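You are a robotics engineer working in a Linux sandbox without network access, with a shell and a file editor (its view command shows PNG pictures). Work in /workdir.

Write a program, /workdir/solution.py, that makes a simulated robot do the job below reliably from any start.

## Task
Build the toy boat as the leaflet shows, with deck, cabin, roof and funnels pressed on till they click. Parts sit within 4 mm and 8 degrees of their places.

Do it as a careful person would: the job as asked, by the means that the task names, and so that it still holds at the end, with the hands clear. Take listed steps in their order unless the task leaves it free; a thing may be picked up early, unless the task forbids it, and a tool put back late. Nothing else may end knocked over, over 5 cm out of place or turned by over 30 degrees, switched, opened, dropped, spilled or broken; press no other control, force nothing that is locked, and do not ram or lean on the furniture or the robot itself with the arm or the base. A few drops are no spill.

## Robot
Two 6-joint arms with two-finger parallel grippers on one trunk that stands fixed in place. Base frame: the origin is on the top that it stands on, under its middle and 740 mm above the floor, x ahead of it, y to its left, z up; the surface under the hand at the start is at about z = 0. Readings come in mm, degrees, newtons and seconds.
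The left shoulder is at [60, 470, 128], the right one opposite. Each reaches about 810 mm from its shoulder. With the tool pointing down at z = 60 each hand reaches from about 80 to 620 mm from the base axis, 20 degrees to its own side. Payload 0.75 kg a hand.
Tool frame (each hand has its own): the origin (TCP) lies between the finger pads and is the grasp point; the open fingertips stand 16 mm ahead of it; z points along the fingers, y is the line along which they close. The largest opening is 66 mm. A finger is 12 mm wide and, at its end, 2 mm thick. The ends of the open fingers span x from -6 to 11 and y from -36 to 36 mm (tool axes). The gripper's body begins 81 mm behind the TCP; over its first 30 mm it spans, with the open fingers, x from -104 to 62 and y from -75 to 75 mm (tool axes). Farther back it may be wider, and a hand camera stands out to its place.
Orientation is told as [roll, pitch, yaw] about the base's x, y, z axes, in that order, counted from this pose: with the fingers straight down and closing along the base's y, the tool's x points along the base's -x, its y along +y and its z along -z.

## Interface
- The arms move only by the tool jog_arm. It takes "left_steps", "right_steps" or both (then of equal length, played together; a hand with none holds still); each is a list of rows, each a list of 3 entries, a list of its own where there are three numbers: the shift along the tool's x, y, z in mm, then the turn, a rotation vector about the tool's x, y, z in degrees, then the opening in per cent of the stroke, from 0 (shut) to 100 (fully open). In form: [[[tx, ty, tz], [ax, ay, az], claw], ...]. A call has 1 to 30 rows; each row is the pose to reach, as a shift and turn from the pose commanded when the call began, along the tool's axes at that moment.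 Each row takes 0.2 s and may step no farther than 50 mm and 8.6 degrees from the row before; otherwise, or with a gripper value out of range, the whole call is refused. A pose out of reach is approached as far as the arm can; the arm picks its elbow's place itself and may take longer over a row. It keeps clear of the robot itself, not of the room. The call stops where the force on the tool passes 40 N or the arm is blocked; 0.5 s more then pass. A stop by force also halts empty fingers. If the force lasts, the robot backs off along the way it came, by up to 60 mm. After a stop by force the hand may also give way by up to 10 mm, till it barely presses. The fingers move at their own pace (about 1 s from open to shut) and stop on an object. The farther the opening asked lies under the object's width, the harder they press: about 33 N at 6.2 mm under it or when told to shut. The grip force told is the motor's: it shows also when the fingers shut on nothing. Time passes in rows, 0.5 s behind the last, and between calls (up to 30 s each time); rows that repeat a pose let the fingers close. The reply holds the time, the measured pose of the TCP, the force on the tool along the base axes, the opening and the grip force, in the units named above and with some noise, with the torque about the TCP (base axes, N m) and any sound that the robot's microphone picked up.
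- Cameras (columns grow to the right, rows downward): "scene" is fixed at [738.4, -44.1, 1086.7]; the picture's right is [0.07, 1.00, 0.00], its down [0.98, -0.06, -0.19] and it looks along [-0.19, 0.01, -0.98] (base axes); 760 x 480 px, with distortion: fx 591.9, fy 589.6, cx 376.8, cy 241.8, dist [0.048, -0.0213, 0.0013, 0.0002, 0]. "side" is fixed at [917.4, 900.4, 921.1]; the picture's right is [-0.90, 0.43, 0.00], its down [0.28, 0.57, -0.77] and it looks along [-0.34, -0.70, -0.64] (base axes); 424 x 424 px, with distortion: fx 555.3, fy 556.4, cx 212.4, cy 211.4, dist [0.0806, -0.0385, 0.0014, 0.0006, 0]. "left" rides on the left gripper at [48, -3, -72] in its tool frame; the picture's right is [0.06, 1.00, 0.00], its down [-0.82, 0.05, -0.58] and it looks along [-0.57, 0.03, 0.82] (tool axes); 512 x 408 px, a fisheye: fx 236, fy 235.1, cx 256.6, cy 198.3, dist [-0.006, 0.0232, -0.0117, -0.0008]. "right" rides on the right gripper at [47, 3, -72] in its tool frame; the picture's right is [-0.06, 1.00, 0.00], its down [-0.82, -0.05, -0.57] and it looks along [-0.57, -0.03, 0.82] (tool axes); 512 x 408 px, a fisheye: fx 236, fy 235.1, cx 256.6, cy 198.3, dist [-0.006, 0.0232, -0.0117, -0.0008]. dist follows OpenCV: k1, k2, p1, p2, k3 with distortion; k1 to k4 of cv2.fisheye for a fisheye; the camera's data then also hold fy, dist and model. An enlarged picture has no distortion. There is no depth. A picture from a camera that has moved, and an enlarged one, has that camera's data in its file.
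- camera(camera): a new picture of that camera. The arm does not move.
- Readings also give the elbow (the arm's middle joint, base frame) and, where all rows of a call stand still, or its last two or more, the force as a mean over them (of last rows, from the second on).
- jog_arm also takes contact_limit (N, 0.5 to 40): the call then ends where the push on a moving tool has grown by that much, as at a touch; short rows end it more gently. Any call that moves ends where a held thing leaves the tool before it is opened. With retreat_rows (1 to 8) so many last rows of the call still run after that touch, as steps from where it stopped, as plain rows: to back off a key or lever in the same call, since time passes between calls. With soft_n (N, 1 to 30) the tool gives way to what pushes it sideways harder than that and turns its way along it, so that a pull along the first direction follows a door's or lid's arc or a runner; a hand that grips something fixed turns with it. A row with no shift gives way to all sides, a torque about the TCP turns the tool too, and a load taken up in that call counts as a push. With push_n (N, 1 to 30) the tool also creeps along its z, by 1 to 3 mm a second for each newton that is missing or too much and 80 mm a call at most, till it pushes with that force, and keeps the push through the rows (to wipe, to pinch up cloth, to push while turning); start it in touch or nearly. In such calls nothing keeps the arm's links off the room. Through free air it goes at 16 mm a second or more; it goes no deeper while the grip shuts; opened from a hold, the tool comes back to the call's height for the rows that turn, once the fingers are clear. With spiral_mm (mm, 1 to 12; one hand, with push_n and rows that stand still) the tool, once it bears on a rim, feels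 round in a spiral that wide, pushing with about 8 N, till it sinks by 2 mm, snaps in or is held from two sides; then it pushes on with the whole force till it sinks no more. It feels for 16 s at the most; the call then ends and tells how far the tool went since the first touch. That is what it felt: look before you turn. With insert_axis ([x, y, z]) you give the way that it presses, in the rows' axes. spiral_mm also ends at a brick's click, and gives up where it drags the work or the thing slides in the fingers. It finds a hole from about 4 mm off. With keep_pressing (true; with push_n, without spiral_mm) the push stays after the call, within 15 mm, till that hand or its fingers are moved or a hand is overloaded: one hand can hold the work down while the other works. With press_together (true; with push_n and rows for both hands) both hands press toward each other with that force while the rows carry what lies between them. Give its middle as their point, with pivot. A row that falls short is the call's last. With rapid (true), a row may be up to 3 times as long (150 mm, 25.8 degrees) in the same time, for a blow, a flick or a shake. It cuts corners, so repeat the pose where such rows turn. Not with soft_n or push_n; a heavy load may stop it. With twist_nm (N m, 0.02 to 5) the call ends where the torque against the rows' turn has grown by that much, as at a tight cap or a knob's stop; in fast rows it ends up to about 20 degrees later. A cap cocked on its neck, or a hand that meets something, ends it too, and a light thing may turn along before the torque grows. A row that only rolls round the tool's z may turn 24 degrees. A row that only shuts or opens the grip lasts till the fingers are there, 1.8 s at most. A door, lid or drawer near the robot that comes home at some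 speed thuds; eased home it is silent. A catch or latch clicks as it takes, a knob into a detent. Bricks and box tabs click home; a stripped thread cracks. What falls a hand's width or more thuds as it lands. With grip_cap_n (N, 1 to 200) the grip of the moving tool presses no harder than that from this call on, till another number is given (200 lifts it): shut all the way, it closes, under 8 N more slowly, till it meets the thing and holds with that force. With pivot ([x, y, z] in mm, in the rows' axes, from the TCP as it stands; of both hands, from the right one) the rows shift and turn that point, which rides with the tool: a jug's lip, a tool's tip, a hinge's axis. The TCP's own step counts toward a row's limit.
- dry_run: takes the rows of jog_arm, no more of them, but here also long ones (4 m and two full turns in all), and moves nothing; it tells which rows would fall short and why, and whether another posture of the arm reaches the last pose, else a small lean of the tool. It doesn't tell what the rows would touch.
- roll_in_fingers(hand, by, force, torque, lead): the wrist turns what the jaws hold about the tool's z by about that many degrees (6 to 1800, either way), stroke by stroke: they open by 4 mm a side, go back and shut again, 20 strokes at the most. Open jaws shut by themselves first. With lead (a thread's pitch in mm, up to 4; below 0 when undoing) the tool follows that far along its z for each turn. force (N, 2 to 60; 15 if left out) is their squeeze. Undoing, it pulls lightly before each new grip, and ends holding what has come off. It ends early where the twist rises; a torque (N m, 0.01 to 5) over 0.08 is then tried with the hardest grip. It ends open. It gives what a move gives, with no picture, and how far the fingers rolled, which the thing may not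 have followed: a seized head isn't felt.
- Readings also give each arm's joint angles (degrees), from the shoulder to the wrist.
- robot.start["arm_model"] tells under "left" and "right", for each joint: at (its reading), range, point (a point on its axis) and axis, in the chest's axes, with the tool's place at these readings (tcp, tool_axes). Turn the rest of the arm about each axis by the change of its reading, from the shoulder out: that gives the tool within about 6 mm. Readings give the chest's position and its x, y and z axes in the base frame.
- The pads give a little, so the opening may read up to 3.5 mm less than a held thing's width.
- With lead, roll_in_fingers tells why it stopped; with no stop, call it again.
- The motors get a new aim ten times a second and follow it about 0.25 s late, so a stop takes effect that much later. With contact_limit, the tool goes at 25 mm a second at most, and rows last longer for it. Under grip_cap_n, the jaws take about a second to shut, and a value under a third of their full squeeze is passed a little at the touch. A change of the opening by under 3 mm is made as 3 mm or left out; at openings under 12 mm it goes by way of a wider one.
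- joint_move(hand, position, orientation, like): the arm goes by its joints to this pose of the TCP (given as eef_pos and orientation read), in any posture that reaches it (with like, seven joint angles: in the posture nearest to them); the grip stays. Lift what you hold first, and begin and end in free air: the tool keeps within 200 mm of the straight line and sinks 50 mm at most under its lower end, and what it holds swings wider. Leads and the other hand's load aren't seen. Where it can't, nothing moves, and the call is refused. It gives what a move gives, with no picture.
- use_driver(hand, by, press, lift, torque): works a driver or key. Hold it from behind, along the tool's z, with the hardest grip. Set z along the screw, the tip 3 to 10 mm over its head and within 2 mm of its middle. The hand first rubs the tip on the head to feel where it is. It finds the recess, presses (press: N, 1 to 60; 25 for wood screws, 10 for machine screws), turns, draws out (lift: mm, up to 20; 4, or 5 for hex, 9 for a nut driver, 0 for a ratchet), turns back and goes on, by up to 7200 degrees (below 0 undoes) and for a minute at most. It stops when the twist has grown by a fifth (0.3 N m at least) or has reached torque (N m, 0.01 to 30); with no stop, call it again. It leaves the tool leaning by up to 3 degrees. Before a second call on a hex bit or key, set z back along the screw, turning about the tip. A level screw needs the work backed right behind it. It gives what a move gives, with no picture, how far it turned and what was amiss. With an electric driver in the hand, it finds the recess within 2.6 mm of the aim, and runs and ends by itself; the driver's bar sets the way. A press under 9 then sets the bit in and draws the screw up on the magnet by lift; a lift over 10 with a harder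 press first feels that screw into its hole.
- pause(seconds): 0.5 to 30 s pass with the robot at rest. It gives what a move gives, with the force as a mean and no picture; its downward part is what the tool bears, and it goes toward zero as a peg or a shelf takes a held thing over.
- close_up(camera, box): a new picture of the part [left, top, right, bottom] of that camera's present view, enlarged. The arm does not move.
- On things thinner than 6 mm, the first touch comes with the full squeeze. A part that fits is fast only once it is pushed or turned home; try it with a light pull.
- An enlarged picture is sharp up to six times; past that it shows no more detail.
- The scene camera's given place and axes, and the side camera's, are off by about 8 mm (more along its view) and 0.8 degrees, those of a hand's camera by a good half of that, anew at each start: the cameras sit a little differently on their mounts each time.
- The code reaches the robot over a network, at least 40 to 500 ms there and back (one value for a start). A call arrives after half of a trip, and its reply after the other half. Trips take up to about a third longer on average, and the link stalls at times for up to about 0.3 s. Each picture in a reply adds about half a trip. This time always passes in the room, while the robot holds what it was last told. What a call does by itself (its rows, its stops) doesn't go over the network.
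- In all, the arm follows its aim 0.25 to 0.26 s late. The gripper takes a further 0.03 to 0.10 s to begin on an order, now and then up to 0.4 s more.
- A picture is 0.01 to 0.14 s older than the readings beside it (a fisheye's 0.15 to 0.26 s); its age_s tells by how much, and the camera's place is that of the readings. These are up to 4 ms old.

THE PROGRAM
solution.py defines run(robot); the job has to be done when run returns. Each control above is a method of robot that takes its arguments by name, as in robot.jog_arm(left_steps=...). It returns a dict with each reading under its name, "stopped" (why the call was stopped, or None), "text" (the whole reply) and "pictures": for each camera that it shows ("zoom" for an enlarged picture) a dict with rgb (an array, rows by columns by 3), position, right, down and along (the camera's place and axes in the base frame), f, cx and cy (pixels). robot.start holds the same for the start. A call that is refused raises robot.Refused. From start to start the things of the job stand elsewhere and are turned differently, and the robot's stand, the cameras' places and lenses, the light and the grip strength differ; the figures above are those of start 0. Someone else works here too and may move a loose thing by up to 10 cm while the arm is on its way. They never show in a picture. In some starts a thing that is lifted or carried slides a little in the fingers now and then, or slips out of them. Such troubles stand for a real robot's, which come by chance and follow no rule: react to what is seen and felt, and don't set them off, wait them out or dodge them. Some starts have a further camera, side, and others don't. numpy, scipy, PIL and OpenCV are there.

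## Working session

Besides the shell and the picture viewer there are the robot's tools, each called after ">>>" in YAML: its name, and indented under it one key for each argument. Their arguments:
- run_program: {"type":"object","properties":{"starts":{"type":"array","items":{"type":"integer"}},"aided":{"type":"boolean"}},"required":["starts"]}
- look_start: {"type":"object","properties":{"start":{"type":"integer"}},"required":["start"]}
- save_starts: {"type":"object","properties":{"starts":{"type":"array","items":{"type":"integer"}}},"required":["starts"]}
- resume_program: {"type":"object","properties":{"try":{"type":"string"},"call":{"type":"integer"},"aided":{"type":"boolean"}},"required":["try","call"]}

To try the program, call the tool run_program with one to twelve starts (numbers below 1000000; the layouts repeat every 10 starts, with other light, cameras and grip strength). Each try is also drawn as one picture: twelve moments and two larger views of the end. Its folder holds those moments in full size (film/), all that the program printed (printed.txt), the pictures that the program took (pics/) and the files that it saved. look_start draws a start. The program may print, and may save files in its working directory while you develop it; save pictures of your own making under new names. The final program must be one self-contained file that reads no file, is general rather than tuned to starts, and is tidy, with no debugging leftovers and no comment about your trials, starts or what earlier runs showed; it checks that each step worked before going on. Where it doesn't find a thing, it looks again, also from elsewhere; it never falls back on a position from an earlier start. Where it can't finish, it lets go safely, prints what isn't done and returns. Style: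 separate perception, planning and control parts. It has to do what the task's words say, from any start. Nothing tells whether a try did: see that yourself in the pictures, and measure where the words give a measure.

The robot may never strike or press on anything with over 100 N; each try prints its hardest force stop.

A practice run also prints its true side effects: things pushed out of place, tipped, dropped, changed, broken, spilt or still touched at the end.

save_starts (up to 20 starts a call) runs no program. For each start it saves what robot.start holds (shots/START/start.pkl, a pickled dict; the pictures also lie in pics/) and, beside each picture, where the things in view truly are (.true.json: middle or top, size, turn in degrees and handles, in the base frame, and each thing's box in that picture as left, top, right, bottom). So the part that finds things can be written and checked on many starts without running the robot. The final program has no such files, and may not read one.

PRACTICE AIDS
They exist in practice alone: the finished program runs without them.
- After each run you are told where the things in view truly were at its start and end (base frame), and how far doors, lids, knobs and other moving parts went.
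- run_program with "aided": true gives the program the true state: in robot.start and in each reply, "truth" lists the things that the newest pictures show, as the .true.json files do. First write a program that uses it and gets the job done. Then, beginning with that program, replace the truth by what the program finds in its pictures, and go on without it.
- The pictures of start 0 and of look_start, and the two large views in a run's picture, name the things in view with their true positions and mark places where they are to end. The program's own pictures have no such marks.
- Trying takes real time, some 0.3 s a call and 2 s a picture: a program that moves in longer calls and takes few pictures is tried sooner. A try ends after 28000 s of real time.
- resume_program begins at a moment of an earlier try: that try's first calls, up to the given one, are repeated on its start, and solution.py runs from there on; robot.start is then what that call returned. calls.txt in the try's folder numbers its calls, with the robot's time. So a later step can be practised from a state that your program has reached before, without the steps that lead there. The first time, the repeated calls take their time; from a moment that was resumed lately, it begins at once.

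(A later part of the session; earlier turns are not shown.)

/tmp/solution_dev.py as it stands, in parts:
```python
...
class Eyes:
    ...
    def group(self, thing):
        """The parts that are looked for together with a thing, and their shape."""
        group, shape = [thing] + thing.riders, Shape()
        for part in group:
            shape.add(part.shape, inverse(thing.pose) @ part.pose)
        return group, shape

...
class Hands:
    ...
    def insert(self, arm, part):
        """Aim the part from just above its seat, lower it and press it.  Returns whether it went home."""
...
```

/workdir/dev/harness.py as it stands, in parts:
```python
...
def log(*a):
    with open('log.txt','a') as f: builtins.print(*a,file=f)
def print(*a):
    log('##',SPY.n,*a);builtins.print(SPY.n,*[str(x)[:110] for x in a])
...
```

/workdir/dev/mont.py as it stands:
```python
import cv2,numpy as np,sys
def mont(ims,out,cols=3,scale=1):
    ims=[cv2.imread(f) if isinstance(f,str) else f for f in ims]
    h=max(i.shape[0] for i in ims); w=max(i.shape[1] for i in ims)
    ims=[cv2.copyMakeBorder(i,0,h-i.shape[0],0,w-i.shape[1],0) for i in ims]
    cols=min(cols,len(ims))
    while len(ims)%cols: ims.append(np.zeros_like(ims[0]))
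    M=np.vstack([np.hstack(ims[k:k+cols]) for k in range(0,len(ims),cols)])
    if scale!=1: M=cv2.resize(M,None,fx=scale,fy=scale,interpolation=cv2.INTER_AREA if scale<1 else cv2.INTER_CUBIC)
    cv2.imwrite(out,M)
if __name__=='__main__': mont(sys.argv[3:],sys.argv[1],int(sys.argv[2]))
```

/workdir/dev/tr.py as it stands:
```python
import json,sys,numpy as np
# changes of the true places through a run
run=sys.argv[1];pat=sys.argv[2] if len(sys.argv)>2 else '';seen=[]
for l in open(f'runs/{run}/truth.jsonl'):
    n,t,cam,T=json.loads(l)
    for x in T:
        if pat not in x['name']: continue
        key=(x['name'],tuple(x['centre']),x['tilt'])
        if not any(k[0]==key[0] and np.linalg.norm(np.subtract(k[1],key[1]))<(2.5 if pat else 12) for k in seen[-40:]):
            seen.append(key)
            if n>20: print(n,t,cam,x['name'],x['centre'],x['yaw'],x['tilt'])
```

```bash
cd /workdir && python dev/tr.py 026_start27 hull | sed -n 4,20p; grep -n "spiral" runs/026_start27/calls.txt | head -3 | cut -c1-400; grep -i "felt\|spiral\|sank" runs/025_start28/log.txt | cut -c1-330 | head -6; python - <<'E'
import re,glob
for run in sorted(glob.glob('runs/026*')):
    cur=None;out=[]
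    for l in open(run+'/log.txt'):
        m=re.match(r'\s+(\d+) (hover|dip|down|seen) (\w+) weight \[(.*?)\] \[(.*?)\] F \[(.*?)\]',l)
        if m:
            v=[float(x) for x in m.group(4).split()]
            if m.group(2)=='dip': n=int(m.group(1));s='%s %.1f %.1f %.1f'%(m.group(3)[0],*v)
            if m.group(2)=='down': s+=' SP' if int(m.group(1))-n>1 else ' go'
            if m.group(2)=='seen': out.append(s+(' ok' if v[2]<2.2 else ' NO'))
    print(run[-2:],' | '.join(out))
E
```

```text
162 287.1 right boat hull [401.0, -38.0, 20.0] 125.0 0
170 310.5 right boat hull [408.0, -46.0, 20.0] 125.0 0
180 335.9 right boat hull [404.0, -51.0, 20.0] 124.0 0
185 345.2 scene boat hull [405.0, -80.0, 20.0] 116.0 0
199 383.2 right boat hull [398.0, -85.0, 20.0] 117.0 0
202 386.3 right boat hull [396.0, -89.0, 20.0] 117.0 0
209 405.9 right boat hull [387.0, -93.0, 20.0] 117.0 0
212 408.9 right boat hull [382.0, -100.0, 20.0] 116.0 0
219 433.5 right boat hull [381.0, -115.0, 20.0] 117.0 0
222 437.2 right boat hull [379.0, -137.0, 20.0] 117.0 0
240 471.9 right boat hull [382.0, -139.0, 20.0] 117.0 0
271 529.5 right boat hull [380.0, -131.0, 20.0] 117.0 0
362 677.5 right boat hull [400.0, -34.0, 23.0] 125.0 1
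   ! 152 jog_arm stopped in row 2 (right hand): it sank and bears again, or is held from two sides; the commanded pose is now the measured one {}
   ! 161 jog_arm stopped in row 2 (right hand): it sank and bears again, or is held from two sides; the commanded pose is now the measured one {}
   ! 170 jog_arm stopped in row 2 (right hand): it sank and bears again, or is held from two sides; the commanded pose is now the measured one {}
   ! 190 jog_arm stopped in row 2 (right hand): it sank and bears again, or is held from two sides; the commanded pose is now the measured one {}
23 a 0.6 -0.6 3.0 go ok | f -0.8 -0.6 6.4 SP NO | f -0.4 0.9 1.4 go ok
27 a -0.9 1.0 6.9 SP NO | a -9.7 6.6 22.0 SP NO | a -2.3 -1.7 6.5 SP NO | a 0.2 -2.4 7.1 SP NO | a 0.2 -1.5 10.1 SP NO | a 0.1 1.5 9.1 SP ok | f 0.3 -0.7 6.6 SP ok
33 a -0.5 1.6 1.9 go ok | f -0.5 -2.5 7.0 SP NO | f 0.5 -2.1 7.1 SP ok
34 a 1.3 -1.8 7.1 SP ok | f 0.7 -1.5 1.7 go ok
35 a -1.4 -0.3 6.2 SP ok | a -1.4 -1.0 7.0 SP NO | a -1.0 -0.3 6.3 SP ok | a -1.1 -1.2 6.9 SP NO | a -1.0 0.8 3.6 go ok | f -1.0 0.7 6.1 SP ok
36 a -1.9 0.5 6.5 SP ok | a -1.6 1.0 7.4 SP ok | f -0.6 1.7 0.4 go ok
37 a 0.9 -1.8 2.7 go ok | f -1.1 0.5 5.7 SP ok
38 a -0.3 1.2 2.9 go ok | f 0.0 -1.2 1.9 go ok
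```

```bash
cd /workdir && python - <<'E'
import sys;sys.path.insert(0,'dev')
import cv2
from mont import mont
ims=[cv2.resize(cv2.imread('runs/026_start27/fit_%04d.jpg'%n),(440,440)) for n in (151,153,159,162,192,199)]
mont(ims,'/tmp/m.png',3)
E
```

```text
(no output)
```

View /tmp/m.png

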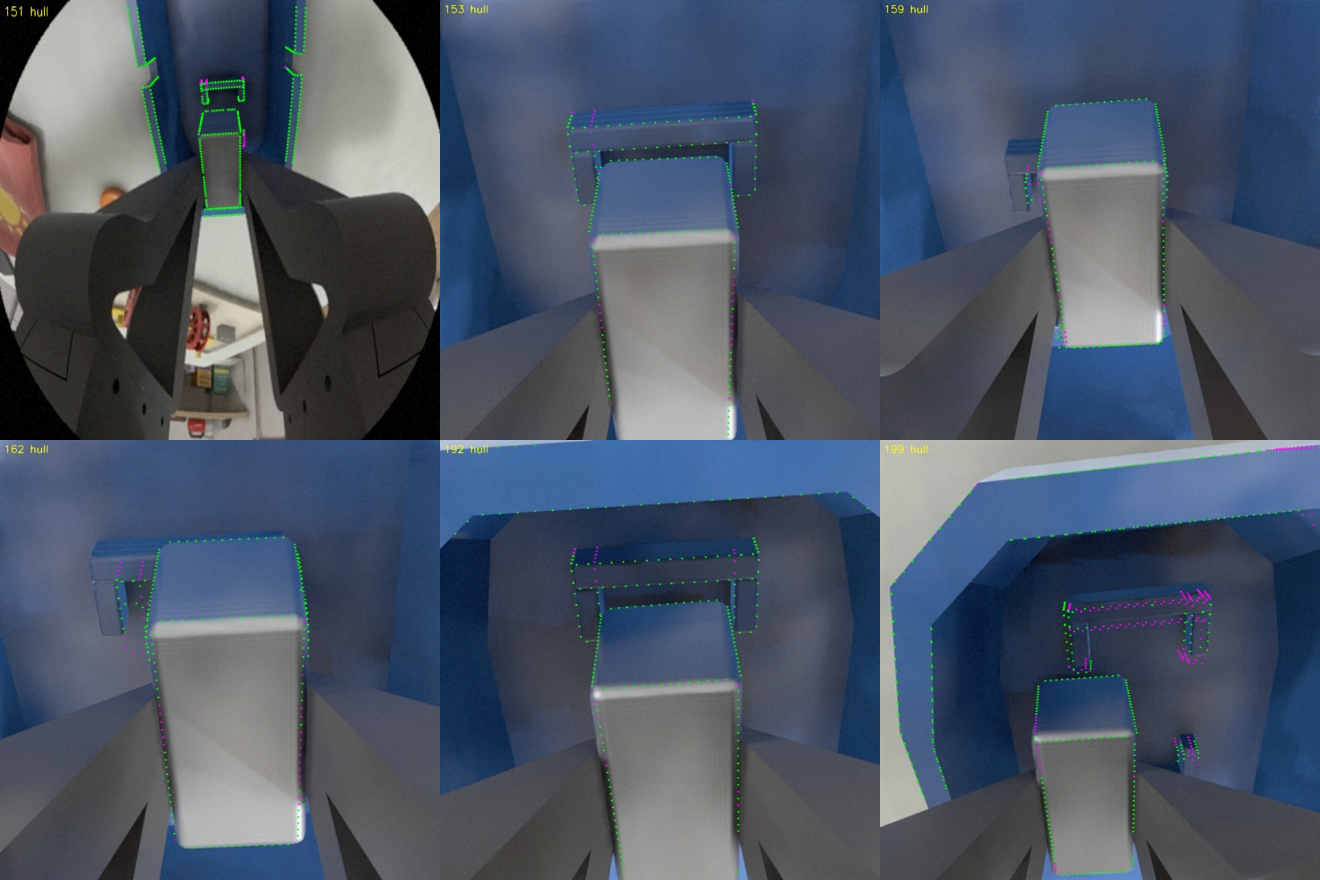

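```bash
cd /workdir && g(){ grep -E "(hover|dip|down|seen|press [0-9]+|after) $2|Trouble" runs/$1/log.txt | sed 's/  */ /g; s/ w .*//' | cut -c1-110; echo; }; g 026_start36 "(cabin|roof)"; g 026_start37 roof; g 026_start35 "captain"; grep -E "after aft w" runs/026_start35/log.txt; grep -B4 "543 Trouble" runs/026_start35/log.txt | cut -c1-120; python dev/tr.py 026_start35 captain | tail -8
```

```text
 337 hover cabin [ 0.3 0.3 17. ] [-1.2 -0.2 0.2] F [-1. 1.8 0.2]
 338 dip cabin [ 0.3 2.9 12.7] [-1. -0.2 -0.3] F [-1.7 3.3 5.8]
 339 down cabin [-3.3 2.9 12.5] [-0.2 1.7 -0.4] F [ 0.1 -1.8 13.7]
 340 seen cabin [-1. 3.3 12.6] [-0.7 0.3 -0.4] F [ 0.1 -1.8 13.7]
 345 hover cabin [ 0.2 0.9 16.8] [-0.8 0.4 -0. ] F [ 0.8 -0.7 -1.2]
 346 dip cabin [ 0.6 2.5 12.6] [-0.9 0.3 -0. ] F [-0.8 2.9 4.1]
 347 down cabin [-3.2 2.7 12.7] [-0.2 1.6 -0.5] F [-2.2 1.2 13.1]
 348 seen cabin [-2.1 2.6 12.6] [-0.5 0.2 -0.4] F [-2.2 1.2 13.1]
 352 hover cabin [-0.1 -0.2 17.8] [-0.9 0.5 -0. ] F [ 2.1 -2.5 -0.9]
 353 dip cabin [0.6 1.2 7.7] [-1. -0.2 -0.2] F [-2.8 3.4 1. ]
 354 down cabin [-0.5 1.5 1. ] [ 0.1 0.4 -0.3] F [ 0.7 -0.2 9.8]
 355 seen cabin [-0.8 0.6 1.2] [-0.1 0.3 -0.6] F [ 0.7 -0.2 9.8]
 356 press 10 cabin [-0.9 0.5 1.1] [-0.3 0.6 -0.3] F [ 3.5 -3.3 16.8]
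 357 press 17 cabin [-0.4 0.6 0.1] [-0.3 0.6 -0.2] F [ 2.1 -2.7 25.1]
 361 after cabin [-0.3 0.2 0. ] [ 0.2 -0.2 0. ] F [-0.1 1.1 -3.1]
 386 hover roof [-0.7 0.4 9.5] [-0. 0.3 -0.1] F [-1. 1.8 -1.4]
 387 dip roof [-1. 2. 5.1] [-0. 0.3 -0. ] F [-0.9 2.7 4.5]
 388 down roof [-2.4 2.2 5.1] [ 0.2 0.8 -0.2] F [ 1.8 -3.6 12.7]
 389 seen roof [-1.9 2.2 5. ] [ 0.2 0.7 -0.2] F [ 1.8 -3.6 12.7]
 394 hover roof [-0.2 1.5 7.9] [-0.7 0.2 0.1] F [ 3.4 -3.3 1.5]
 395 dip roof [-0.4 2.9 4.9] [-0.8 0. 0. ] F [-2.4 1.8 3.7]
 396 down roof [-2.5 3.3 5. ] [ 0.1 0.9 -0.1] F [ 1.9 -2.6 13.7]
 397 seen roof [-0.6 2.9 4.9] [-0.1 0.7 -0. ] F [ 1.9 -2.6 13.7]
 402 hover roof [-0.1 0.6 10. ] [-0.7 -0.2 0.2] F [-2.2 2.7 -0.4]
 403 dip roof [-0.5 2. 4.2] [-0.6 -0.5 0.4] F [-0.5 1.8 5.7]
 404 down roof [0.5 1.3 2. ] [0.1 0.2 0.3] F [ 3.3 -4.1 0.9]
 405 seen roof [1.3 0.7 2.1] [0.1 0.1 0.2] F [ 3.3 -4.1 0.9]
 406 press 10 roof [1.4 0.8 0.8] [ 0. -0. 0.1] F [-1.4 2. 14.7]
 407 press 17 roof [ 1.9 1.2 -0.3] [0.1 0.1 0. ] F [ 3.9 -3.7 27.3]
 411 after roof [1.2 0.2 0.1] [-0. -0.4 0.1] F [ 0.2 0.7 -3.5]

 356 hover roof [-2. 2.1 12.4] [-0. -0.2 -0.1] F [-0.1 -0.6 0. ]
 357 dip roof [-2.7 2.9 4.6] [-0.1 -0.7 0. ] F [-0.4 2. 5.7]
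 358 down roof [-1.2 2.1 4.9] [ 0. 0.6 -0.1] F [ 4.8 -8. 5.8]
 359 seen roof [-1.2 2.1 4.9] [ 0.1 0.4 -0.2] F [ 4.8 -8. 5.8]
 364 hover roof [-1. 1.2 10.8] [-0.3 0.1 0.4] F [-2. 4.9 0.3]
 365 dip roof [-1.1 2. 4.6] [-0.4 -0.3 0.4] F [-3.7 4.3 3.4]
 366 down roof [-1.3 2. 4.9] [0. 0.7 0.4] F [ 4.3 -6. 5.4]
 367 seen roof [-1. 2. 5.] [0.1 0.6 0.3] F [ 4.3 -6. 5.4]
 370 hover roof [-0.6 0.3 10. ] [-0.4 0. 0. ] F [-0.8 0.9 -0.4]
 371 dip roof [0.6 0.3 1.2] [-0.6 -0.8 0.3] F [-1.3 0.9 3.1]
 372 down roof [0.8 0.9 0.8] [0.1 0.2 0.4] F [ 5.4 -6.5 4. ]
 373 seen roof [1.1 0.6 1.1] [ 0.3 -0. 0.5] F [ 5.4 -6.5 4. ]
 374 press 10 roof [1.5 0.7 0.5] [0.2 0.1 0.6] F [ 3.7 -2.6 17.5]
 375 press 17 roof [ 1.5 0.5 -0.3] [0.2 0.3 0.8] F [ 3.5 -3.9 24. ]
 379 after roof [-0.8 0.1 -0.4] [ 0.1 -1.6 0.5] F [-0.5 0.2 -3.1]

## 183 Trouble: the aft weight does not sit right
 536 hover captain [-0.1 0.1 13.5] [0.2 0.5 0.4] F [-1.5 2.8 -0.2]
 537 dip captain [ 0.4 -0.2 5.1] [ 0.5 -0.3 0.4] F [-0.5 -0.2 1.9]
 538 down captain [ 1.1 -0.5 0.1] [-0. -0.1 -0.1] F [ 2. -1.5 9. ]
 539 seen captain [ 0.4 -0.1 0.2] [-0.1 -0.1 -0.1] F [ 2. -1.5 9. ]
 543 after captain [-1.4 -4.5 -0. ] [-0.3 1.3 0. ] F [-1.2 0.1 -2.1]
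## 543 Trouble: the captain does not sit right
 564 hover captain [-0.2 -0.2 13.5] [ 0.2 0.4 -0. ] F [ 1.3 -1. 1.8]
 565 dip captain [1. 0.1 3.7] [ 0.4 -0.6 0. ] F [-3.1 4.8 -0.5]
 566 down captain [ 0. -0.5 0. ] [-0. 0.1 -0. ] F [ 3.4 -2.4 6.9]
 567 seen captain [-0.8 -0.7 -0.2] [-0.3 0.2 -0. ] F [ 3.4 -2.4 6.9]
 571 after captain [ 0.7 -0.5 0.2] [-0.2 0.3 0. ] F [-1.8 1.1 -3.9]

   183 after aft weight [-1.1  3.2 -1.1] [0.3 0.1 0.1] F [-0.9 -0.6 -2.1] w 25.9
   224 after aft weight [ 0.6 -0.5 -0.7] [-0.5  0.3  1. ] F [-1.2 -1.7 -3.1] w 30.1
     see 543 left captain m0.70 c0.29 s0.83 [-1.3 -4.7 -0.2] [-0.   1.4 -0. ]
     see 543 left hull m0.77 c0.54 s0.08 [-3.3 -2.9 -1. ] [ 0.4  0.7 -0.7]
     see 543 left deck m0.72 c0.75 s0.26 [ 0.3  0.2 -0.1] [ 0.1  0.  -0.9]
   543 after captain [-1.4 -4.5 -0. ] [-0.3  1.3  0. ] F [-1.2  0.1 -2.1] w 31.4
## 543 Trouble: the captain does not sit right
533 1125.9 left toy captain [396.0, 20.0, 101.0] 121.0 1
535 1129.5 left toy captain [393.0, 15.0, 79.0] 121.0 1
539 1141.2 left toy captain [392.0, 15.0, 66.0] 120.0 2
543 1147.0 left toy captain [396.0, 17.0, 66.0] 119.0 0
562 1184.1 left toy captain [397.0, 14.0, 99.0] 119.0 0
564 1187.8 left toy captain [396.0, 17.0, 79.0] 118.0 1
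```

```bash
cd /workdir && wc -l src/* && cat src/70_arm.py
```

```text
   100 src/10_geometry.py
   233 src/20_shape.py
   139 src/30_models.tpl
   307 src/40_fit.py
   151 src/50_world.py
   145 src/52_kit.py
   235 src/55_eyes.py
   250 src/60_plan.py
   196 src/70_arm.py
   149 src/80_build.py
   209 src/90_job.py
   132 src/params.json
  2246 total


# ======================================================================================
# Control: one arm with soft, sticky joints
# ======================================================================================

STROKE = 66.0
SHOULDER = 1
SAG = np.array([0, -1.3, -0.5, 0, 0, 0]) * DEG
SLIDING = np.array([0.13, 1.05, 0.42, 0.1, 0.2, 0.15]) * DEG
STICKING = np.array([0.2, 1.35, 0.55, 0.3, 0.42, 0.3]) * DEG
STIFFNESS = np.array([230, 200, 230, 40, 105, 8]) * 1000.0
CREEP_TIME = 27.0
HAND_PLAY = spread(0.35, 0.12)


class Trouble(Exception):
    """A step did not work out."""


def read_pose(reply, side):
    rotation = Rotation.from_euler("xyz", reply[side + "_orientation"], degrees=True).as_matrix()
    return pose(rotation @ FINGERS_DOWN, reply[side + "_eef_pos"])


class Arm:
    """Moves the true hand, as the filter knows it, by leading each joint by its sag and friction."""

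    def __init__(self, robot, side, world):
        start = robot.start
        self.robot, self.side, self.world = robot, side, world
        chest = pose(np.array(start["chest axes"], float).T, start["chest position"])
        self.linkage = Linkage(side + " arm", start["arm_model"][side], chest)
        world.put(self.linkage, None, np.eye(4), np.diag(np.array([0.7, 0.7, 1, 1.3, 1.6, 2.5]) * DEG) ** 2)
        self.hand = world.put(Body(side + " hand"), self.linkage, np.eye(4), HAND_PLAY)
        self.camera, self.held, self.adrift = None, None, True
        self.take(start)
        self.command, self.opening, self.sag = self.linkage.reading, STROKE, SAG.copy()

    def take(self, reply):
        self.angles = reply[self.side + "_joint angles"]
        self.linkage.take(read_pose(reply, self.side), np.radians(self.angles)[Linkage.TURNING])
        self.width, self.force = reply[self.side + "_grip_width"], np.array(reply[self.side + "_wrist_force"], float)
        if self.held and any(sound in str(reply.get("heard")) for sound in ("snap", "click")):
            self.held.clicked = self.held.clicks and np.linalg.norm(self.held.miss()[:3]) < 6

    def engage(self):
        """Command a pose outright, so that the command is known from here on."""
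        self.command, self.adrift = self.linkage.moved(self.sag), False
        angles = Rotation.from_matrix(self.command[:3, :3] @ FINGERS_DOWN).as_euler("xyz", degrees=True)
        self.take(self.robot.joint_move(hand=self.side, position=self.command[:3, 3].tolist(),
                                        orientation=angles.tolist(), like=self.angles))

    def send(self, commands, opening=None):
        """Play commanded poses as rows."""
        self.opening = self.opening if opening is None else float(np.clip(opening, 0, STROKE))
        rows, last = [], self.command
        for command in commands:
            step = twist_between(last, command)
            count = int(max(np.linalg.norm(step[:3]) / 48, np.linalg.norm(step[3:]) / (8.3 * DEG))) + 1
            rows += [twisted(last, step * (k + 1) / count) for k in range(count)]
            last = command
        for batch in np.array_split(rows, len(rows) // 22 + 1):
            steps = [twist_between(self.command, row) for row in batch]
            steps = [[s[:3].tolist(), np.degrees(s[3:]).tolist(), 100 * self.opening / STROKE] for s in steps]
            before, reply = self.linkage.joints, self.robot.jog_arm(**{self.side + "_steps": steps})
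            self.take(reply)
            self.world.fade(self.hand, np.exp(-np.linalg.norm(self.linkage.joints - before) / (25 * DEG)), HAND_PLAY)
            self.command = self.linkage.reading if reply["stopped"] else batch[-1]
            if reply["stopped"]:
                self.adrift = True
                raise Trouble(f"the {self.side} arm was {reply['stopped'].split(';')[0]}")
            if self.held and not self.held.fills(min(self.width, self.held.width)):
                raise Trouble(f"the {self.held.name} has slipped")

    def grip(self, opening):
        """Open or shut the fingers, with the arm at ease."""
        self.send([self.command], opening)

    def lead(self):
        """How far each joint's command lies ahead of the joint."""
        linkage = self.linkage
        aim = linkage.forward(linkage.joints)[0] @ inverse(linkage.reading) @ self.command
        return linkage.solve(aim, linkage.joints) - linkage.joints

    def change_for(self, target, change=np.zeros(6)):
        """The change of the joints that brings the true hand to the target."""
        linkage = self.linkage
        aim = linkage.forward(linkage.joints)[0] @ inverse(linkage.reading) @ target @ inverse(self.hand.local)
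        return linkage.solve(aim, linkage.joints + linkage.offsets + change) - linkage.joints - linkage.offsets

    def lead_for(self, force):
        """The lead with which the pinch pushes on something with a force told in the base frame."""
        force = force @ self.hand.pose[:3, :3]
        return self.linkage.slope.T @ np.r_[force, np.cross(PINCH, force)] / STIFFNESS

    def follow(self, targets, opening=None, push=0.0):
        """Move the true hand through poses a row apart; at the last, push down with so many newtons."""
        changes = [np.zeros(6)]
        for target in targets:
            changes.append(self.change_for(target, changes[-1]))
        ways = np.tanh(np.diff(changes, axis=0) / (0.05 * DEG))
        leads = [self.sag + SLIDING * way for way in (ways[0], *ways, ways[-1])]
        leads[-1] = leads[-1] + self.lead_for(-UP * push)
        before = self.linkage.joints
        self.send([self.linkage.moved(change + lead) for change, lead in zip(changes + changes[-1:], leads)], opening)
        if not (push or self.adrift):
            sliding = (np.abs(self.linkage.joints - before) > 0.7 * DEG) & (np.abs(ways[-1]) > 0.9)
            surprise = np.clip(self.lead() - leads[-1], -0.6 * STICKING, 0.6 * STICKING)
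            self.sag += np.array([0.1, 0.4, 0.4, 0.2, 0.2, 0.1]) * sliding * surprise

    def rise(self, height):
        self.go(raised(self.hand.pose, height), 8)

    def go(self, target, pace=25.0, **options):
        """Move the true hand along a straight line, `pace` mm a row."""
        start = self.hand.pose
        step = twist_between(start, target)
        count = int(max(np.linalg.norm(step[:3]) / pace, np.linalg.norm(step[3:]) / (6 * DEG))) + 1
        self.follow([twisted(start, step * (k + 1) / count) for k in range(count)], **options)

    def arc(self, tip):
        """The twist of a frame that rides on the hand, as the shoulder alone raises it by 1 mm; and that turn."""
        twist = twist_map(inverse(tip)) @ self.linkage.slope[:, SHOULDER]
        rise = (self.hand.pose @ tip)[2, :3] @ twist[:3]
        return twist / rise, np.eye(6)[SHOULDER] / rise

    def dip(self, tip, depth):
        """Lower the hand by the shoulder alone, so that no other joint's friction makes it stray."""
        change = -depth * self.arc(tip)[1]
        shares = np.minimum(np.arange(int(depth) + 3) / depth, 1)
        self.send([self.linkage.moved(self.sag + SLIDING * np.sign(change) + share * change) for share in shares])

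    def feel_in(self):
        """Let the robot feel round for the hole under the held part, and push it in."""
        self.ease()
        still = {self.side + "_steps": [[[0, 0, 0], [0, 0, 0], 0]] * 2}
        self.take(self.robot.jog_arm(**still, push_n=5, spiral_mm=4, insert_axis=(-self.linkage.reading[2, :3]).tolist()))
        self.command, self.adrift = self.linkage.moved(self.sag), True

    def press(self, force, rows=4):
        """Push straight down where the hand is, rising to that force over the rows."""
        down = np.linalg.solve(self.linkage.slope, np.r_[-UP @ self.hand.pose[:3, :3], 0, 0, 0])
        lead = self.sag + SLIDING * np.tanh(down / (0.05 * DEG))
        self.send([self.linkage.moved(lead + self.lead_for(-UP * force * min(1, (k + 1) / rows))) for k in range(rows + 2)])

    def ease(self):
        """Stop pushing."""
        self.send([self.linkage.moved(self.sag)])

    def trim(self, tip, target, tolerance, tries=3):
        """Bring an upright frame that rides on the hand to a target, within tolerances along its axes.

        Height is counted along the shoulder's arc.  A joint that breaks free jumps by about a
        millimetre, so the last of the way is crept.
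        """
        height = np.eye(6)[2]
        weights = (np.eye(6) - np.outer(self.arc(tip)[0] - height, height)) / tolerance[:, None]
        for _ in range(tries):
            miss = weights @ twist_between(self.hand.pose @ tip, target)
            if np.abs(miss).max() <= 1:
                return True
            slope = weights @ twist_map(inverse(tip)) @ self.linkage.slope
            leads, seconds = creep_plan(slope, miss)
            if seconds < 14:
                self.send([self.linkage.moved(self.sag + leads)] * int(np.clip(5 * seconds - 5, 1, 21)))
            else:
                change = sparse_change(slope, miss)
                lead = np.sign(change) * np.maximum(np.abs(change) + SLIDING, 1.05 * STICKING)
                self.send([self.linkage.moved(self.sag + lead)] * 2)
        return False


def creep_plan(slope, miss):
    """The leads, within the joints' friction, that soonest make up the miss, and how long that takes."""
    rates = 0.75 * STICKING / CREEP_TIME
    for seconds in (1.5, 2.2, 3.3, 5, 7, 10, 13, 20):
        shares = lsq_linear(np.vstack([slope * rates * seconds, 0.1 * np.eye(6)]), np.r_[miss, np.zeros(6)], (-1, 1)).x
        if np.abs(slope @ (shares * rates * seconds) - miss).max() < 0.7:
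            break
    return shares * rates * CREEP_TIME, seconds


def sparse_change(slope, miss):
    """The joint change that leaves the least miss, when each joint that jumps has its price."""
    best, least = np.zeros(6), np.inf
    for chosen in range(1, 64):
        moving = [k for k in range(6) if chosen >> k & 1]
        part = slope[:, moving]
        change = np.linalg.solve(part.T @ part + np.eye(len(moving)) / (2 * DEG) ** 2, part.T @ miss)
        scatter = np.linalg.norm(part * (STICKING - SLIDING)[moving], axis=0)
        cost = np.sum((part @ change - miss) ** 2) + np.sum(scatter ** 2) / 4
        if cost < least:
            best, least = np.zeros(6), cost
            best[moving] = change
    return best
```

```bash
cd /workdir && cat src/80_build.py
```

```text
# ======================================================================================
# Control: taking parts and putting them down
# ======================================================================================

TAKING = np.r_[1.3, 1.3, 1.4, np.array([2.5, 2.5, 2.5]) * DEG]
AIMING = np.r_[0.5, 0.5, 2.5, np.array([1.5, 1.5, 0.8]) * DEG]
HOVER = 4.0
HARDEST_PRESS = 33.0


class Hands:
    """What an arm does with one part.  Each step is checked, and raises Trouble if it fails."""

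    def __init__(self, world, table, eyes):
        self.world, self.table, self.eyes = world, table, eyes

    def travel(self, arm, goal, opening=None):
        solids = hand_solids(max(arm.width, opening or 0))
        if arm.held:
            corners = carry(arm.held.local, arm.held.cloud())
            (x0, y0, z0), (x1, y1, z1) = corners.min(0), corners.max(0)
            solids = np.vstack([solids, [z0, z1] + [x0, x1, y0, y1] * 2])
            self.world.loosen(arm.held, spread(1, 2))
        arm.follow(plan_route(arm.linkage, arm.hand.pose, goal, solids, Clutter(self.table.standing(arm.held))), opening)

    def park(self, arm):
        """Take the hand to its own side, out of the other arm's way and the fixed cameras' view."""
        side = np.sign(arm.linkage.shoulder[1])
        goal = tool_pose((350, 550 * side, 190), 15 * DEG * side, 0)
        if np.linalg.norm(arm.hand.pose[:3, 3] - goal[:3, 3]) > 30:
            self.travel(arm, goal)
        if arm.adrift:
            arm.engage()

    def expect(self, arm, thing, seen):
        """Give up a thing that was not seen in its place, unless the fingers still feel it."""
        if not seen and thing is not arm.held:
            thing.known = False
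            raise Trouble(f"the {thing.name} is not where it was")

    def look_at(self, arm, part):
        self.expect(arm, part, self.eyes.look_at(arm.camera, part))

    def look_at_seat(self, arm, part, margin=14):
        self.expect(arm, self.table.hull, self.eyes.look_at_seat(arm.camera, part, margin)[1])

    def look_round(self, arms, thing, place):
        """Search for a thing round a place with the hands' cameras."""
        for arm, tool in lookouts(arms, place, self.table.standing()):
            if not thing.known:
                self.travel(arm, tool, STROKE)
                area = np.repeat(place, 2) + (-130, 130, -130, 130)
                self.eyes.seek(arm.camera, self.eyes.tiles(arm.camera, area), thing)
                self.park(arm)

    def take(self, arm, part, stance):
        grasp = stance.grasp
        over = carry(part.pose, part.cloud())[:, 2].max() - carry(part.pose @ grasp, PINCH)[2] + 32
        self.world.loosen(part, resting_spread(part.pose, 2, 2, 0.3, 0.3))
        self.travel(arm, raised(part.pose @ grasp, over), stance.opening)
        self.look_at(arm, part)
        for height in (over - 8, 16):
            arm.go(raised(part.pose @ grasp, height), 10)
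            self.look_at(arm, part)
        arm.go(raised(part.pose @ grasp, 1.0), 4)
        arm.trim(inverse(grasp), part.pose, TAKING)
        arm.ease()
        miss = twist_between(part.pose @ grasp, arm.hand.pose)
        arm.grip(0)
        if not part.fills(arm.width):
            arm.grip(stance.opening)
            self.expect(arm, part, False)
        if part.home is None:
            part.home = part.pose
        arm.held = self.world.put(part, arm.hand, inverse(twisted(grasp, miss * (1, 0, 1, 0, 1, 0))), spread(1, 1.5))
        arm.rise(5 if part is self.table.hull else 30)

    def let_go(self, arm, opening):
        part, arm.held = arm.held, None
        self.world.attach(part, None)
        arm.ease()
        arm.grip(opening)
        arm.rise(25)

    def set_down(self, arm, goal, stance):
        part = arm.held
        self.travel(arm, raised(goal, 8) @ inverse(part.local))
        self.look_at(arm, part)
        arm.go(raised(goal, -1) @ inverse(part.local), 2, push=2)
        self.let_go(arm, stance.opening)
        frame = upright(np.r_[part.pose[:2, 3], goal[2, 3]], heading_of(part.pose))
        self.world.put(part, None, frame, resting_spread(frame, 2, 2))
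        self.look_at(arm, part)

    def seat(self, arm, stance):
        """Put the part that the arm holds on its seat, let go, and see that it sits."""
        part = arm.held
        self.travel(arm, raised(part.target(), part.depth + 25) @ inverse(part.local))
        self.look_at_seat(arm, part, 80)
        try:
            if not any(self.insert(arm, part) for _ in range(5)):
                raise Trouble(f"the {part.name} does not go in")
        except Trouble:
            if not part.clicked:
                raise
        self.let_go(arm, stance.opening)
        self.world.put(part, part.support, inverse(part.support.seat) @ part.seat, spread(1.2, 1.6))
        seen = self.eyes.look_at_seat(arm.camera, part)[0]
        self.note("after", part, arm)
        if not (part.clicked or seen and part.sits()):
            self.world.attach(part, None)
            part.known = seen
            raise Trouble(f"the {part.name} does not sit right")
        self.table.mark(part, True)

    def insert(self, arm, part):
        """Aim the part from just above its seat, lower it and press it.  Returns whether it went home."""
        arm.go(raised(part.target(), part.depth + HOVER + 0.5) @ inverse(part.local), 4)
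        if arm.adrift:
            arm.engage()
        self.world.loosen(part, spread(0.3, 0.6))
        self.look_at_seat(arm, part)
        mouth = raised(part.target(), part.depth)
        arm.trim(part.local, twisted(mouth, HOVER * arm.arc(part.local)[0]), AIMING)
        self.note("hover", part, arm)
        arm.dip(part.local, max(part.miss()[2] - part.depth, 0) + 4.5)
        self.note("dip", part, arm)
        if part.snug and part.miss()[2] > part.depth - 1.8:
            arm.feel_in()
            self.world.loosen(self.table.hull, resting_spread(self.table.hull.pose, 3, 1.5, 0.1, 0.1))
        else:
            arm.go(part.target() @ inverse(part.local), 1.5, push=3)
        self.world.loosen(part, spread(0.5, 1))
        self.note("down", part, arm)
        self.look_at_seat(arm, part)
        self.note("seen", part, arm)
        miss = part.miss()
        if not part.clicks:
            return miss[2] < 2.2 and np.hypot(*miss[:2]) < 3.5 and np.hypot(*miss[3:5]) < 5 * DEG
        for force in (10, 17, 23, 28) if miss[2] < 2.9 and np.hypot(*miss[:2]) < 3.5 else ():
            if not part.clicked and arm.force[2] < HARDEST_PRESS:
                arm.press(force)
                self.note("press %d" % force, part, arm)
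        return part.clicked

    def note(self, *what):
        pass
```

```bash
cd /workdir && cat src/90_job.py src/52_kit.py
```

```text
# ======================================================================================
# The job: what to do next, and what to do when a step fails
# ======================================================================================

BERTH = upright((400, -30, 0), 125 * DEG)
TRIES_A_STEP, MOST_MOVES = 9, 90


class Job:
    """Builds the boat at a berth where both arms reach it."""

    def __init__(self, robot):
        self.world, self.table = World(), Table()
        self.arms = [Arm(robot, side, self.world) for side in ("right", "left")]
        self.eyes = Eyes(robot, self.world, self.arms, self.table)
        self.hands = Hands(self.world, self.table, self.eyes)
        self.mishaps = (Trouble, robot.Refused)
        self.berthed, self.inspected, self.troubles = False, False, 0

    def attempt(self, *steps):
        """Do the steps until one fails.  Returns whether none did."""
        try:
            for step in steps:
                step()
        except self.mishaps as trouble:
            print("Trouble:", trouble)
            self.troubles += 1
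            return False
        return True

    def build(self):
        """Go through the leaflet's steps; after a trouble, take stock and go on from what is there."""
        any(self.attempt(self.start_up) for _ in range(3))
        fewest = len(self.table.waiting())
        for _ in range(MOST_MOVES):
            if self.inspected or self.troubles >= TRIES_A_STEP:
                break
            self.attempt(self.clear_hands, self.take_stock, self.advance)
            if len(self.table.waiting()) < fewest:
                fewest, self.troubles = len(self.table.waiting()), 0
        any(self.attempt(self.clear_hands, self.put_away, self.clear_hands) for _ in range(3))

    def start_up(self):
        for arm in self.arms:
            arm.engage()
            self.hands.park(arm)
            for opening in (50, 20):
                arm.grip(opening)
                self.eyes.find_fingers(arm)

    def holder(self):
        """The arm that holds a part, or None."""
        return next((arm for arm in self.arms if arm.held), None)

    def clear_hands(self):
        """See what the hands still hold, and park them."""
        for arm in self.arms:
            part = arm.held
            if part and arm.width < min(part.width / 2, 2):
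                self.world.attach(part, None)
                arm.held, part.known = None, False
            if arm.hand.pose[2, 3] < 150:
                arm.rise(20)
            self.hands.park(arm)

    def take_stock(self):
        """Check that each loose thing is where it was, and search for those that are not."""
        table, eyes = self.table, self.eyes
        things = [part for part in table.loose() if part not in [arm.held for arm in self.arms]]
        things.sort(key=lambda part: -np.prod(np.ptp(part.shape.cloud(), axis=0)[:2]))
        tiles = eyes.tiles(eyes.fixed[0])
        for thing in things:
            thing.known = thing.known and eyes.confirm(eyes.fixed[0], tiles, thing)
        for camera in eyes.fixed:
            missing = [thing for thing in table.trays + things if not thing.known]
            if missing and camera is not eyes.fixed[0]:
                tiles = eyes.tiles(camera)
            for thing in missing:
                eyes.seek(camera, tiles, thing)

    def search(self, part):
        """Look for a part that the fixed cameras have missed: on its seat, then from nearby."""
        table, haunts = self.table, self.table.haunts(part)
        if part.home is not None and part.support and table.hull.known:
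            last = part.pose
            part.known = any(self.eyes.on_seat(camera, part) for camera in self.eyes.fixed)
            if part.known and part.sits() and part.clicks == part.clicked:
                return table.mark(part, True)
            self.world.put(part, None, part.pose if part.known else last, spread(3, 3))
        if not part.known:
            part.searches += 1
            self.hands.look_round(self.arms, part, haunts[(part.searches - 1) % len(haunts)])
        if not part.known:
            raise Trouble(f"the {part.name} is not to be found")

    def inspect(self):
        """See that the parts that are not clicked on still sit on the boat."""
        for part in [part for part in self.table.hull.riders if not part.clicked]:
            seen = [self.eyes.on_seat(camera, part) for camera in self.eyes.fixed]
            if False in seen and True not in seen:
                part.known = False
                self.world.attach(part, None)
                self.table.mark(part, False)
                raise Trouble(f"the {part.name} has left its seat")
        self.inspected = True

    def advance(self):
        """Make the next move that brings the boat on."""
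        hull, waiting, holder = self.table.hull, self.table.waiting(), self.holder()
        if holder and not (self.berthed and hull.known and holder.held is waiting[0] and self.troubles % 3):
            return self.put_away()
        for part in [hull] + waiting[:1]:
            if not part.known:
                return self.search(part)
        if not waiting:
            return self.inspect()
        if self.berthed:
            return self.fit(waiting[0])
        if any(part.known and not self.leg_to_berth(part, part.pose) and self.relay(part) for part in waiting):
            return
        if (np.abs(twist_between(BERTH, hull.pose)[[0, 1, 5]]) > (12, 12, 6 * DEG)).any():
            self.move(hull, BERTH, self.arms)
        self.berthed = True

    def at_berth(self, part):
        """The things that stand about when it is this part's turn at the berth."""
        parts = self.table.parts
        boat = parts[:parts.index(part)]
        return [(thing, frame) for thing, frame in self.table.standing(part) if thing not in boat] + [
            (thing, BERTH @ thing.seat) for thing in boat]

    def leg_to_berth(self, part, start):
        others = self.at_berth(part)
        return plan_leg(self.arms, part, start, BERTH @ part.seat, others, np.inf)

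    def relay(self, part):
        """Bring a part that no arm could take to its seat nearer to the arm that reaches the seat.

        Returns whether it could be moved.
        """
        now, later = self.table.standing(part), self.at_berth(part)
        seat = BERTH @ part.seat
        for taker in self.arms:
            if not plan_leg([taker], part, seat, seat, later, np.inf):
                continue
            for spot in free_spots(part, [taker], now + later):
                if self.leg_to_berth(part, spot) and self.move(part, spot, self.arms):
                    return True
            giver = [arm for arm in self.arms if arm is not taker]
            for spot in free_spots(part, self.arms, now):
                if plan_leg([taker], part, spot, spot, now, np.inf) and self.move(part, spot, giver):
                    return True
        return False

    def leg(self, arms, part, goal):
        """The arm and the stance with which to take a part to a goal; after troubles, with less room."""
        legs = (plan_leg(arms, part, part.pose, goal, self.table.standing(part), leeway=leeway)
                for leeway in ((0, 3) if self.troubles > 1 else (0,)))
        return next(filter(None, legs), None)

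    def move(self, part, goal, arms):
        """Move a part to a pose on the table.  Returns False if none of the arms can."""
        others = self.table.standing(part)
        leg = self.leg(arms, part, goal)
        if leg:
            arm, stance = leg
            self.hands.take(arm, part, stance)
            put = plan_put(arm, goal, others)
            if put is None:
                raise Trouble(f"the {part.name} cannot be put down as it is held")
            self.hands.set_down(arm, goal @ put[0], put[1])
        return bool(leg)

    def put_away(self):
        """Put down what a hand still holds: where it came from if there is room, else on a free spot."""
        arm = self.holder()
        if arm:
            part, others = arm.held, self.table.standing(arm.held)
            vacant = not any(thing.covers(part.home[:3, 3]) for thing, _ in others if thing in self.table.parts)
            for spot in itertools.chain([part.home] * vacant, free_spots(part, [arm], others)):
                put = plan_put(arm, spot, others)
                if put:
                    return self.hands.set_down(arm, spot @ put[0], put[1])
            raise Trouble(f"there is no place for the {part.name}")

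    def fit(self, part):
        """Take a part, unless it is held already, and put it on its seat."""
        others = self.table.standing(part)
        if not self.holder():
            leg = self.leg(self.arms, part, part.target())
            if leg is None:
                self.berthed = False
                raise Trouble(f"no arm can take the {part.name} to the boat where it stands")
            self.hands.take(leg[0], part, leg[1])
        arm = self.holder()
        put = plan_put(arm, part.target(), others)
        if put is None:
            raise Trouble(f"the {part.name} cannot be put on as it is held")
        part.seat = part.seat @ put[0]
        self.hands.seat(arm, put[1])


def run(robot):
    job = Job(robot)
    job.build()
    waiting = [part.name for part in job.table.waiting()]
    print("Not on the boat: " + ", ".join(waiting) if waiting else "The boat is built.")


# ======================================================================================
# The kit, as the leaflet shows it
# ======================================================================================

DECK_Z, ROOF_Z, FUNNEL_Z = 36.6, 79.5, 89.8
WORK_AREA = np.array([322, 700, -500, 350])
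ANY_WAY = np.arange(24) * 15 * DEG
CROSSWISE = np.array([0, np.pi])
SITTING = np.r_[3.0, 3.0, 2.5, np.array([6, 6, 6]) * DEG]


class Thing(Body):
    """A body with a shape.  `period` is the turn after which it looks the same, 0 if it is round."""

    def __init__(self, name, shape, period):
        super().__init__(name)
        self.shape, self.period, self.known, self.riders, self.searches = shape, period, False, [], 0
        self.foot = shape.skin[..., 2].min()

    def cloud(self):
        """Points on it and on what is fitted to it."""
        return np.vstack([self.shape.cloud()] + [carry(part.seat, part.shape.cloud()) for part in self.riders])

    def rests(self):
        """Its poses on a floor at the origin, a few degrees apart."""
        return [upright((0, 0, -self.foot), heading) for heading in ANY_WAY[ANY_WAY < max(self.period - 1e-6, 1e-6)]]

    def covers(self, places):
        """Which places lie within its outline as seen from above."""
        ring = cv2.convexHull(carry(self.pose, self.shape.cloud())[:, :2].astype(np.float32))[:, 0]
        outward = (np.roll(ring, -1, axis=0) - ring)[:, ::-1] * (1, -1)
        return (np.asarray(places)[..., :2] @ outward.T <= (ring * outward).sum(1)).all(-1)


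class Part(Thing):
    """A part, its seat in the hull's frame, and how it is held and put on.

    pinches: points between the fingertips; width and headings: the fingers' gap and directions
    depth: how far it sinks from the first touch to its seat; clicks: whether it is pressed on
    turns: the turns about its upright axis with which it may sit on its seat
    snug: whether its seat has no chamfer to guide it
    """

    def __init__(self, name, shape, support, seat, period, pinches, width, headings, depth, clicks=False, snug=False):
        super().__init__(name, shape, period)
        self.support, self.seat = support, shift(seat[0], 0, seat[1])
        self.pinches, self.width, self.headings = np.array(pinches, float), width, headings
        self.turns = np.arange(0, 2 * np.pi - 1e-6, period) if period else ANY_WAY
        self.depth, self.clicks, self.snug = depth, clicks, snug
        self.seated, self.clicked, self.home = False, False, None

    def fills(self, opening):
        """Whether fingers that have shut to this opening can be holding it."""
        return max(0.5, self.width - 6) < opening < self.width + 2.5

    def target(self):
        """Where its seat is now."""
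        return self.support.pose @ inverse(self.support.seat) @ self.seat

    def miss(self):
        """How far it is from its seat, as a twist."""
        return twist_between(self.target(), self.pose)

    def sits(self):
        return (np.abs(self.miss()) < SITTING).all()


def make_kit():
    """The hull, and then the other parts in the order of the leaflet's steps."""
    half, whole, top = np.pi, 2 * np.pi, DECK_Z + DECK_TOP
    ballast, funnel = ballast_shape(), funnel_shape()
    hull = Part("hull", hull_shape(), None, (0, 0), whole, [(0, 33, 33), (0, -33, 33)], 4, CROSSWISE, 0)
    weights = [Part(name, ballast, hull, (x, FLOOR_Z), half, [(0, 0, 15)], 16, CROSSWISE, 7, snug=True)
               for name, x in zip(("aft weight", "fore weight"), POCKETS_X)]
    axle = Part("axle", axle_shape(), hull, (NOTCH_X, 29), half, [(0, 0, 0)], 12, CROSSWISE, 14)
    axle.seat = axle.seat @ upright((0, 0, 0), np.pi / 2)
    deck = Part("deck", deck_shape(), hull, (0, DECK_Z), whole, [(-10, 0, 16.5)], 29.5, CROSSWISE, 4, True)
    cabin = Part("cabin", cabin_shape(), deck, (CABIN_X, top), half, [(0, 0, 21)], 40, CROSSWISE, 13, True)
    roof = Part("roof", roof_shape(), cabin, (CABIN_X, ROOF_Z), half, [(0, 0, 6)], 50, CROSSWISE, 4.5, True)
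    funnels = [Part(name, funnel, roof, (CABIN_X + x, FUNNEL_Z), 0, [(0, 0, 20)], 21, ANY_WAY, 11.5, True)
               for name, x in (("aft funnel", -PEG_X), ("fore funnel", PEG_X))]
    buoys = [Part(name, buoy_shape(paint), deck, (POST_X, top + z), 0, [(0, 0, 5.5)], 32.5, ANY_WAY, 27 - z)
             for name, paint, z in (("orange buoy", ORANGE, 0), ("white buoy", WHITE, 10))]
    captain = Part("captain", captain_shape(), deck, (CUP_X, top), 0, [(0, 0, 17)], 17.7, ANY_WAY, 8.5)
    captain.turns = np.zeros(1)
    mast = Part("mast", mast_shape(), deck, (SOCKET_X, top), 0, [(0, 0, 55)], 18.6, ANY_WAY, 15.5)
    return [hull, *weights, axle, deck, cabin, roof, *funnels, *buoys, captain, mast]


class Table:
    """The trays and the parts."""

    def __init__(self):
        tray = tray_shape()
        tray.points = tray.cloud()[tray.cloud()[:, 2] > TRAY_RIM - 1]
        self.trays, self.parts = [Thing("tray", tray, np.pi) for _ in range(2)], make_kit()
        self.hull, self.deck = self.parts[0], self.named("deck")

    def named(self, name):
        return next(part for part in self.parts if part.name == name)

    def loose(self):
        """The hull and the parts that are not on it yet."""
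        return [part for part in self.parts if not part.seated]

    def waiting(self):
        """The parts that are still to go on, in their order."""
        return self.loose()[1:]

    def mark(self, part, seated):
        """Note whether a part is on the boat, which is held by the topmost part that can bear it."""
        hull, part.seated = self.hull, seated
        hull.riders = [rider for rider in self.parts if rider.seated]
        if seated and part.clicks and part.period:
            hull.pinches, hull.width = carry(part.seat, part.pinches), part.width

    def standing(self, apart=None):
        """The things whose places are known, but for one, with their poses."""
        return [(thing, thing.pose) for thing in self.trays + self.loose() if thing.known and thing is not apart]

    def ground(self, places):
        """The height of what a loose part would lie on at these places."""
        height = np.zeros(np.shape(places)[:-1])
        for thing, level in [(tray, TRAY_FLOOR) for tray in self.trays] + [(self.hull, FLOOR_Z)]:
            if thing.known:
                height[thing.covers(places)] = DECK_Z + DECK_TOP if thing is self.hull and self.deck.seated else level
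        return height

    def rivals(self, thing):
        """The known things that leave no room for this one where they are."""
        floors = [self.hull] + [self.deck] * self.deck.seated
        rivals = self.trays if thing in self.trays else [part for part in self.parts if part not in floors]
        return [rival for rival in rivals if rival.known and not rival.rides_on(thing)]

    def haunts(self, thing):
        """Where to search for a thing: where it last was, on the trays and between them."""
        last = [thing.pose[:2, 3]] * (thing.slot is not None)
        return last + [tray.pose[:2, 3] for tray in self.trays if tray.known] + [WORK_AREA.reshape(2, 2).mean(1)]

    def square_heading(self, place):
        """The heading of a round part that stands as it was packed: square to its tray, face outward."""
        trays = [tray for tray in self.trays if tray.known and tray.covers(place)]
        return heading_of(trays[0].pose) % np.pi if trays else np.pi / 2
```

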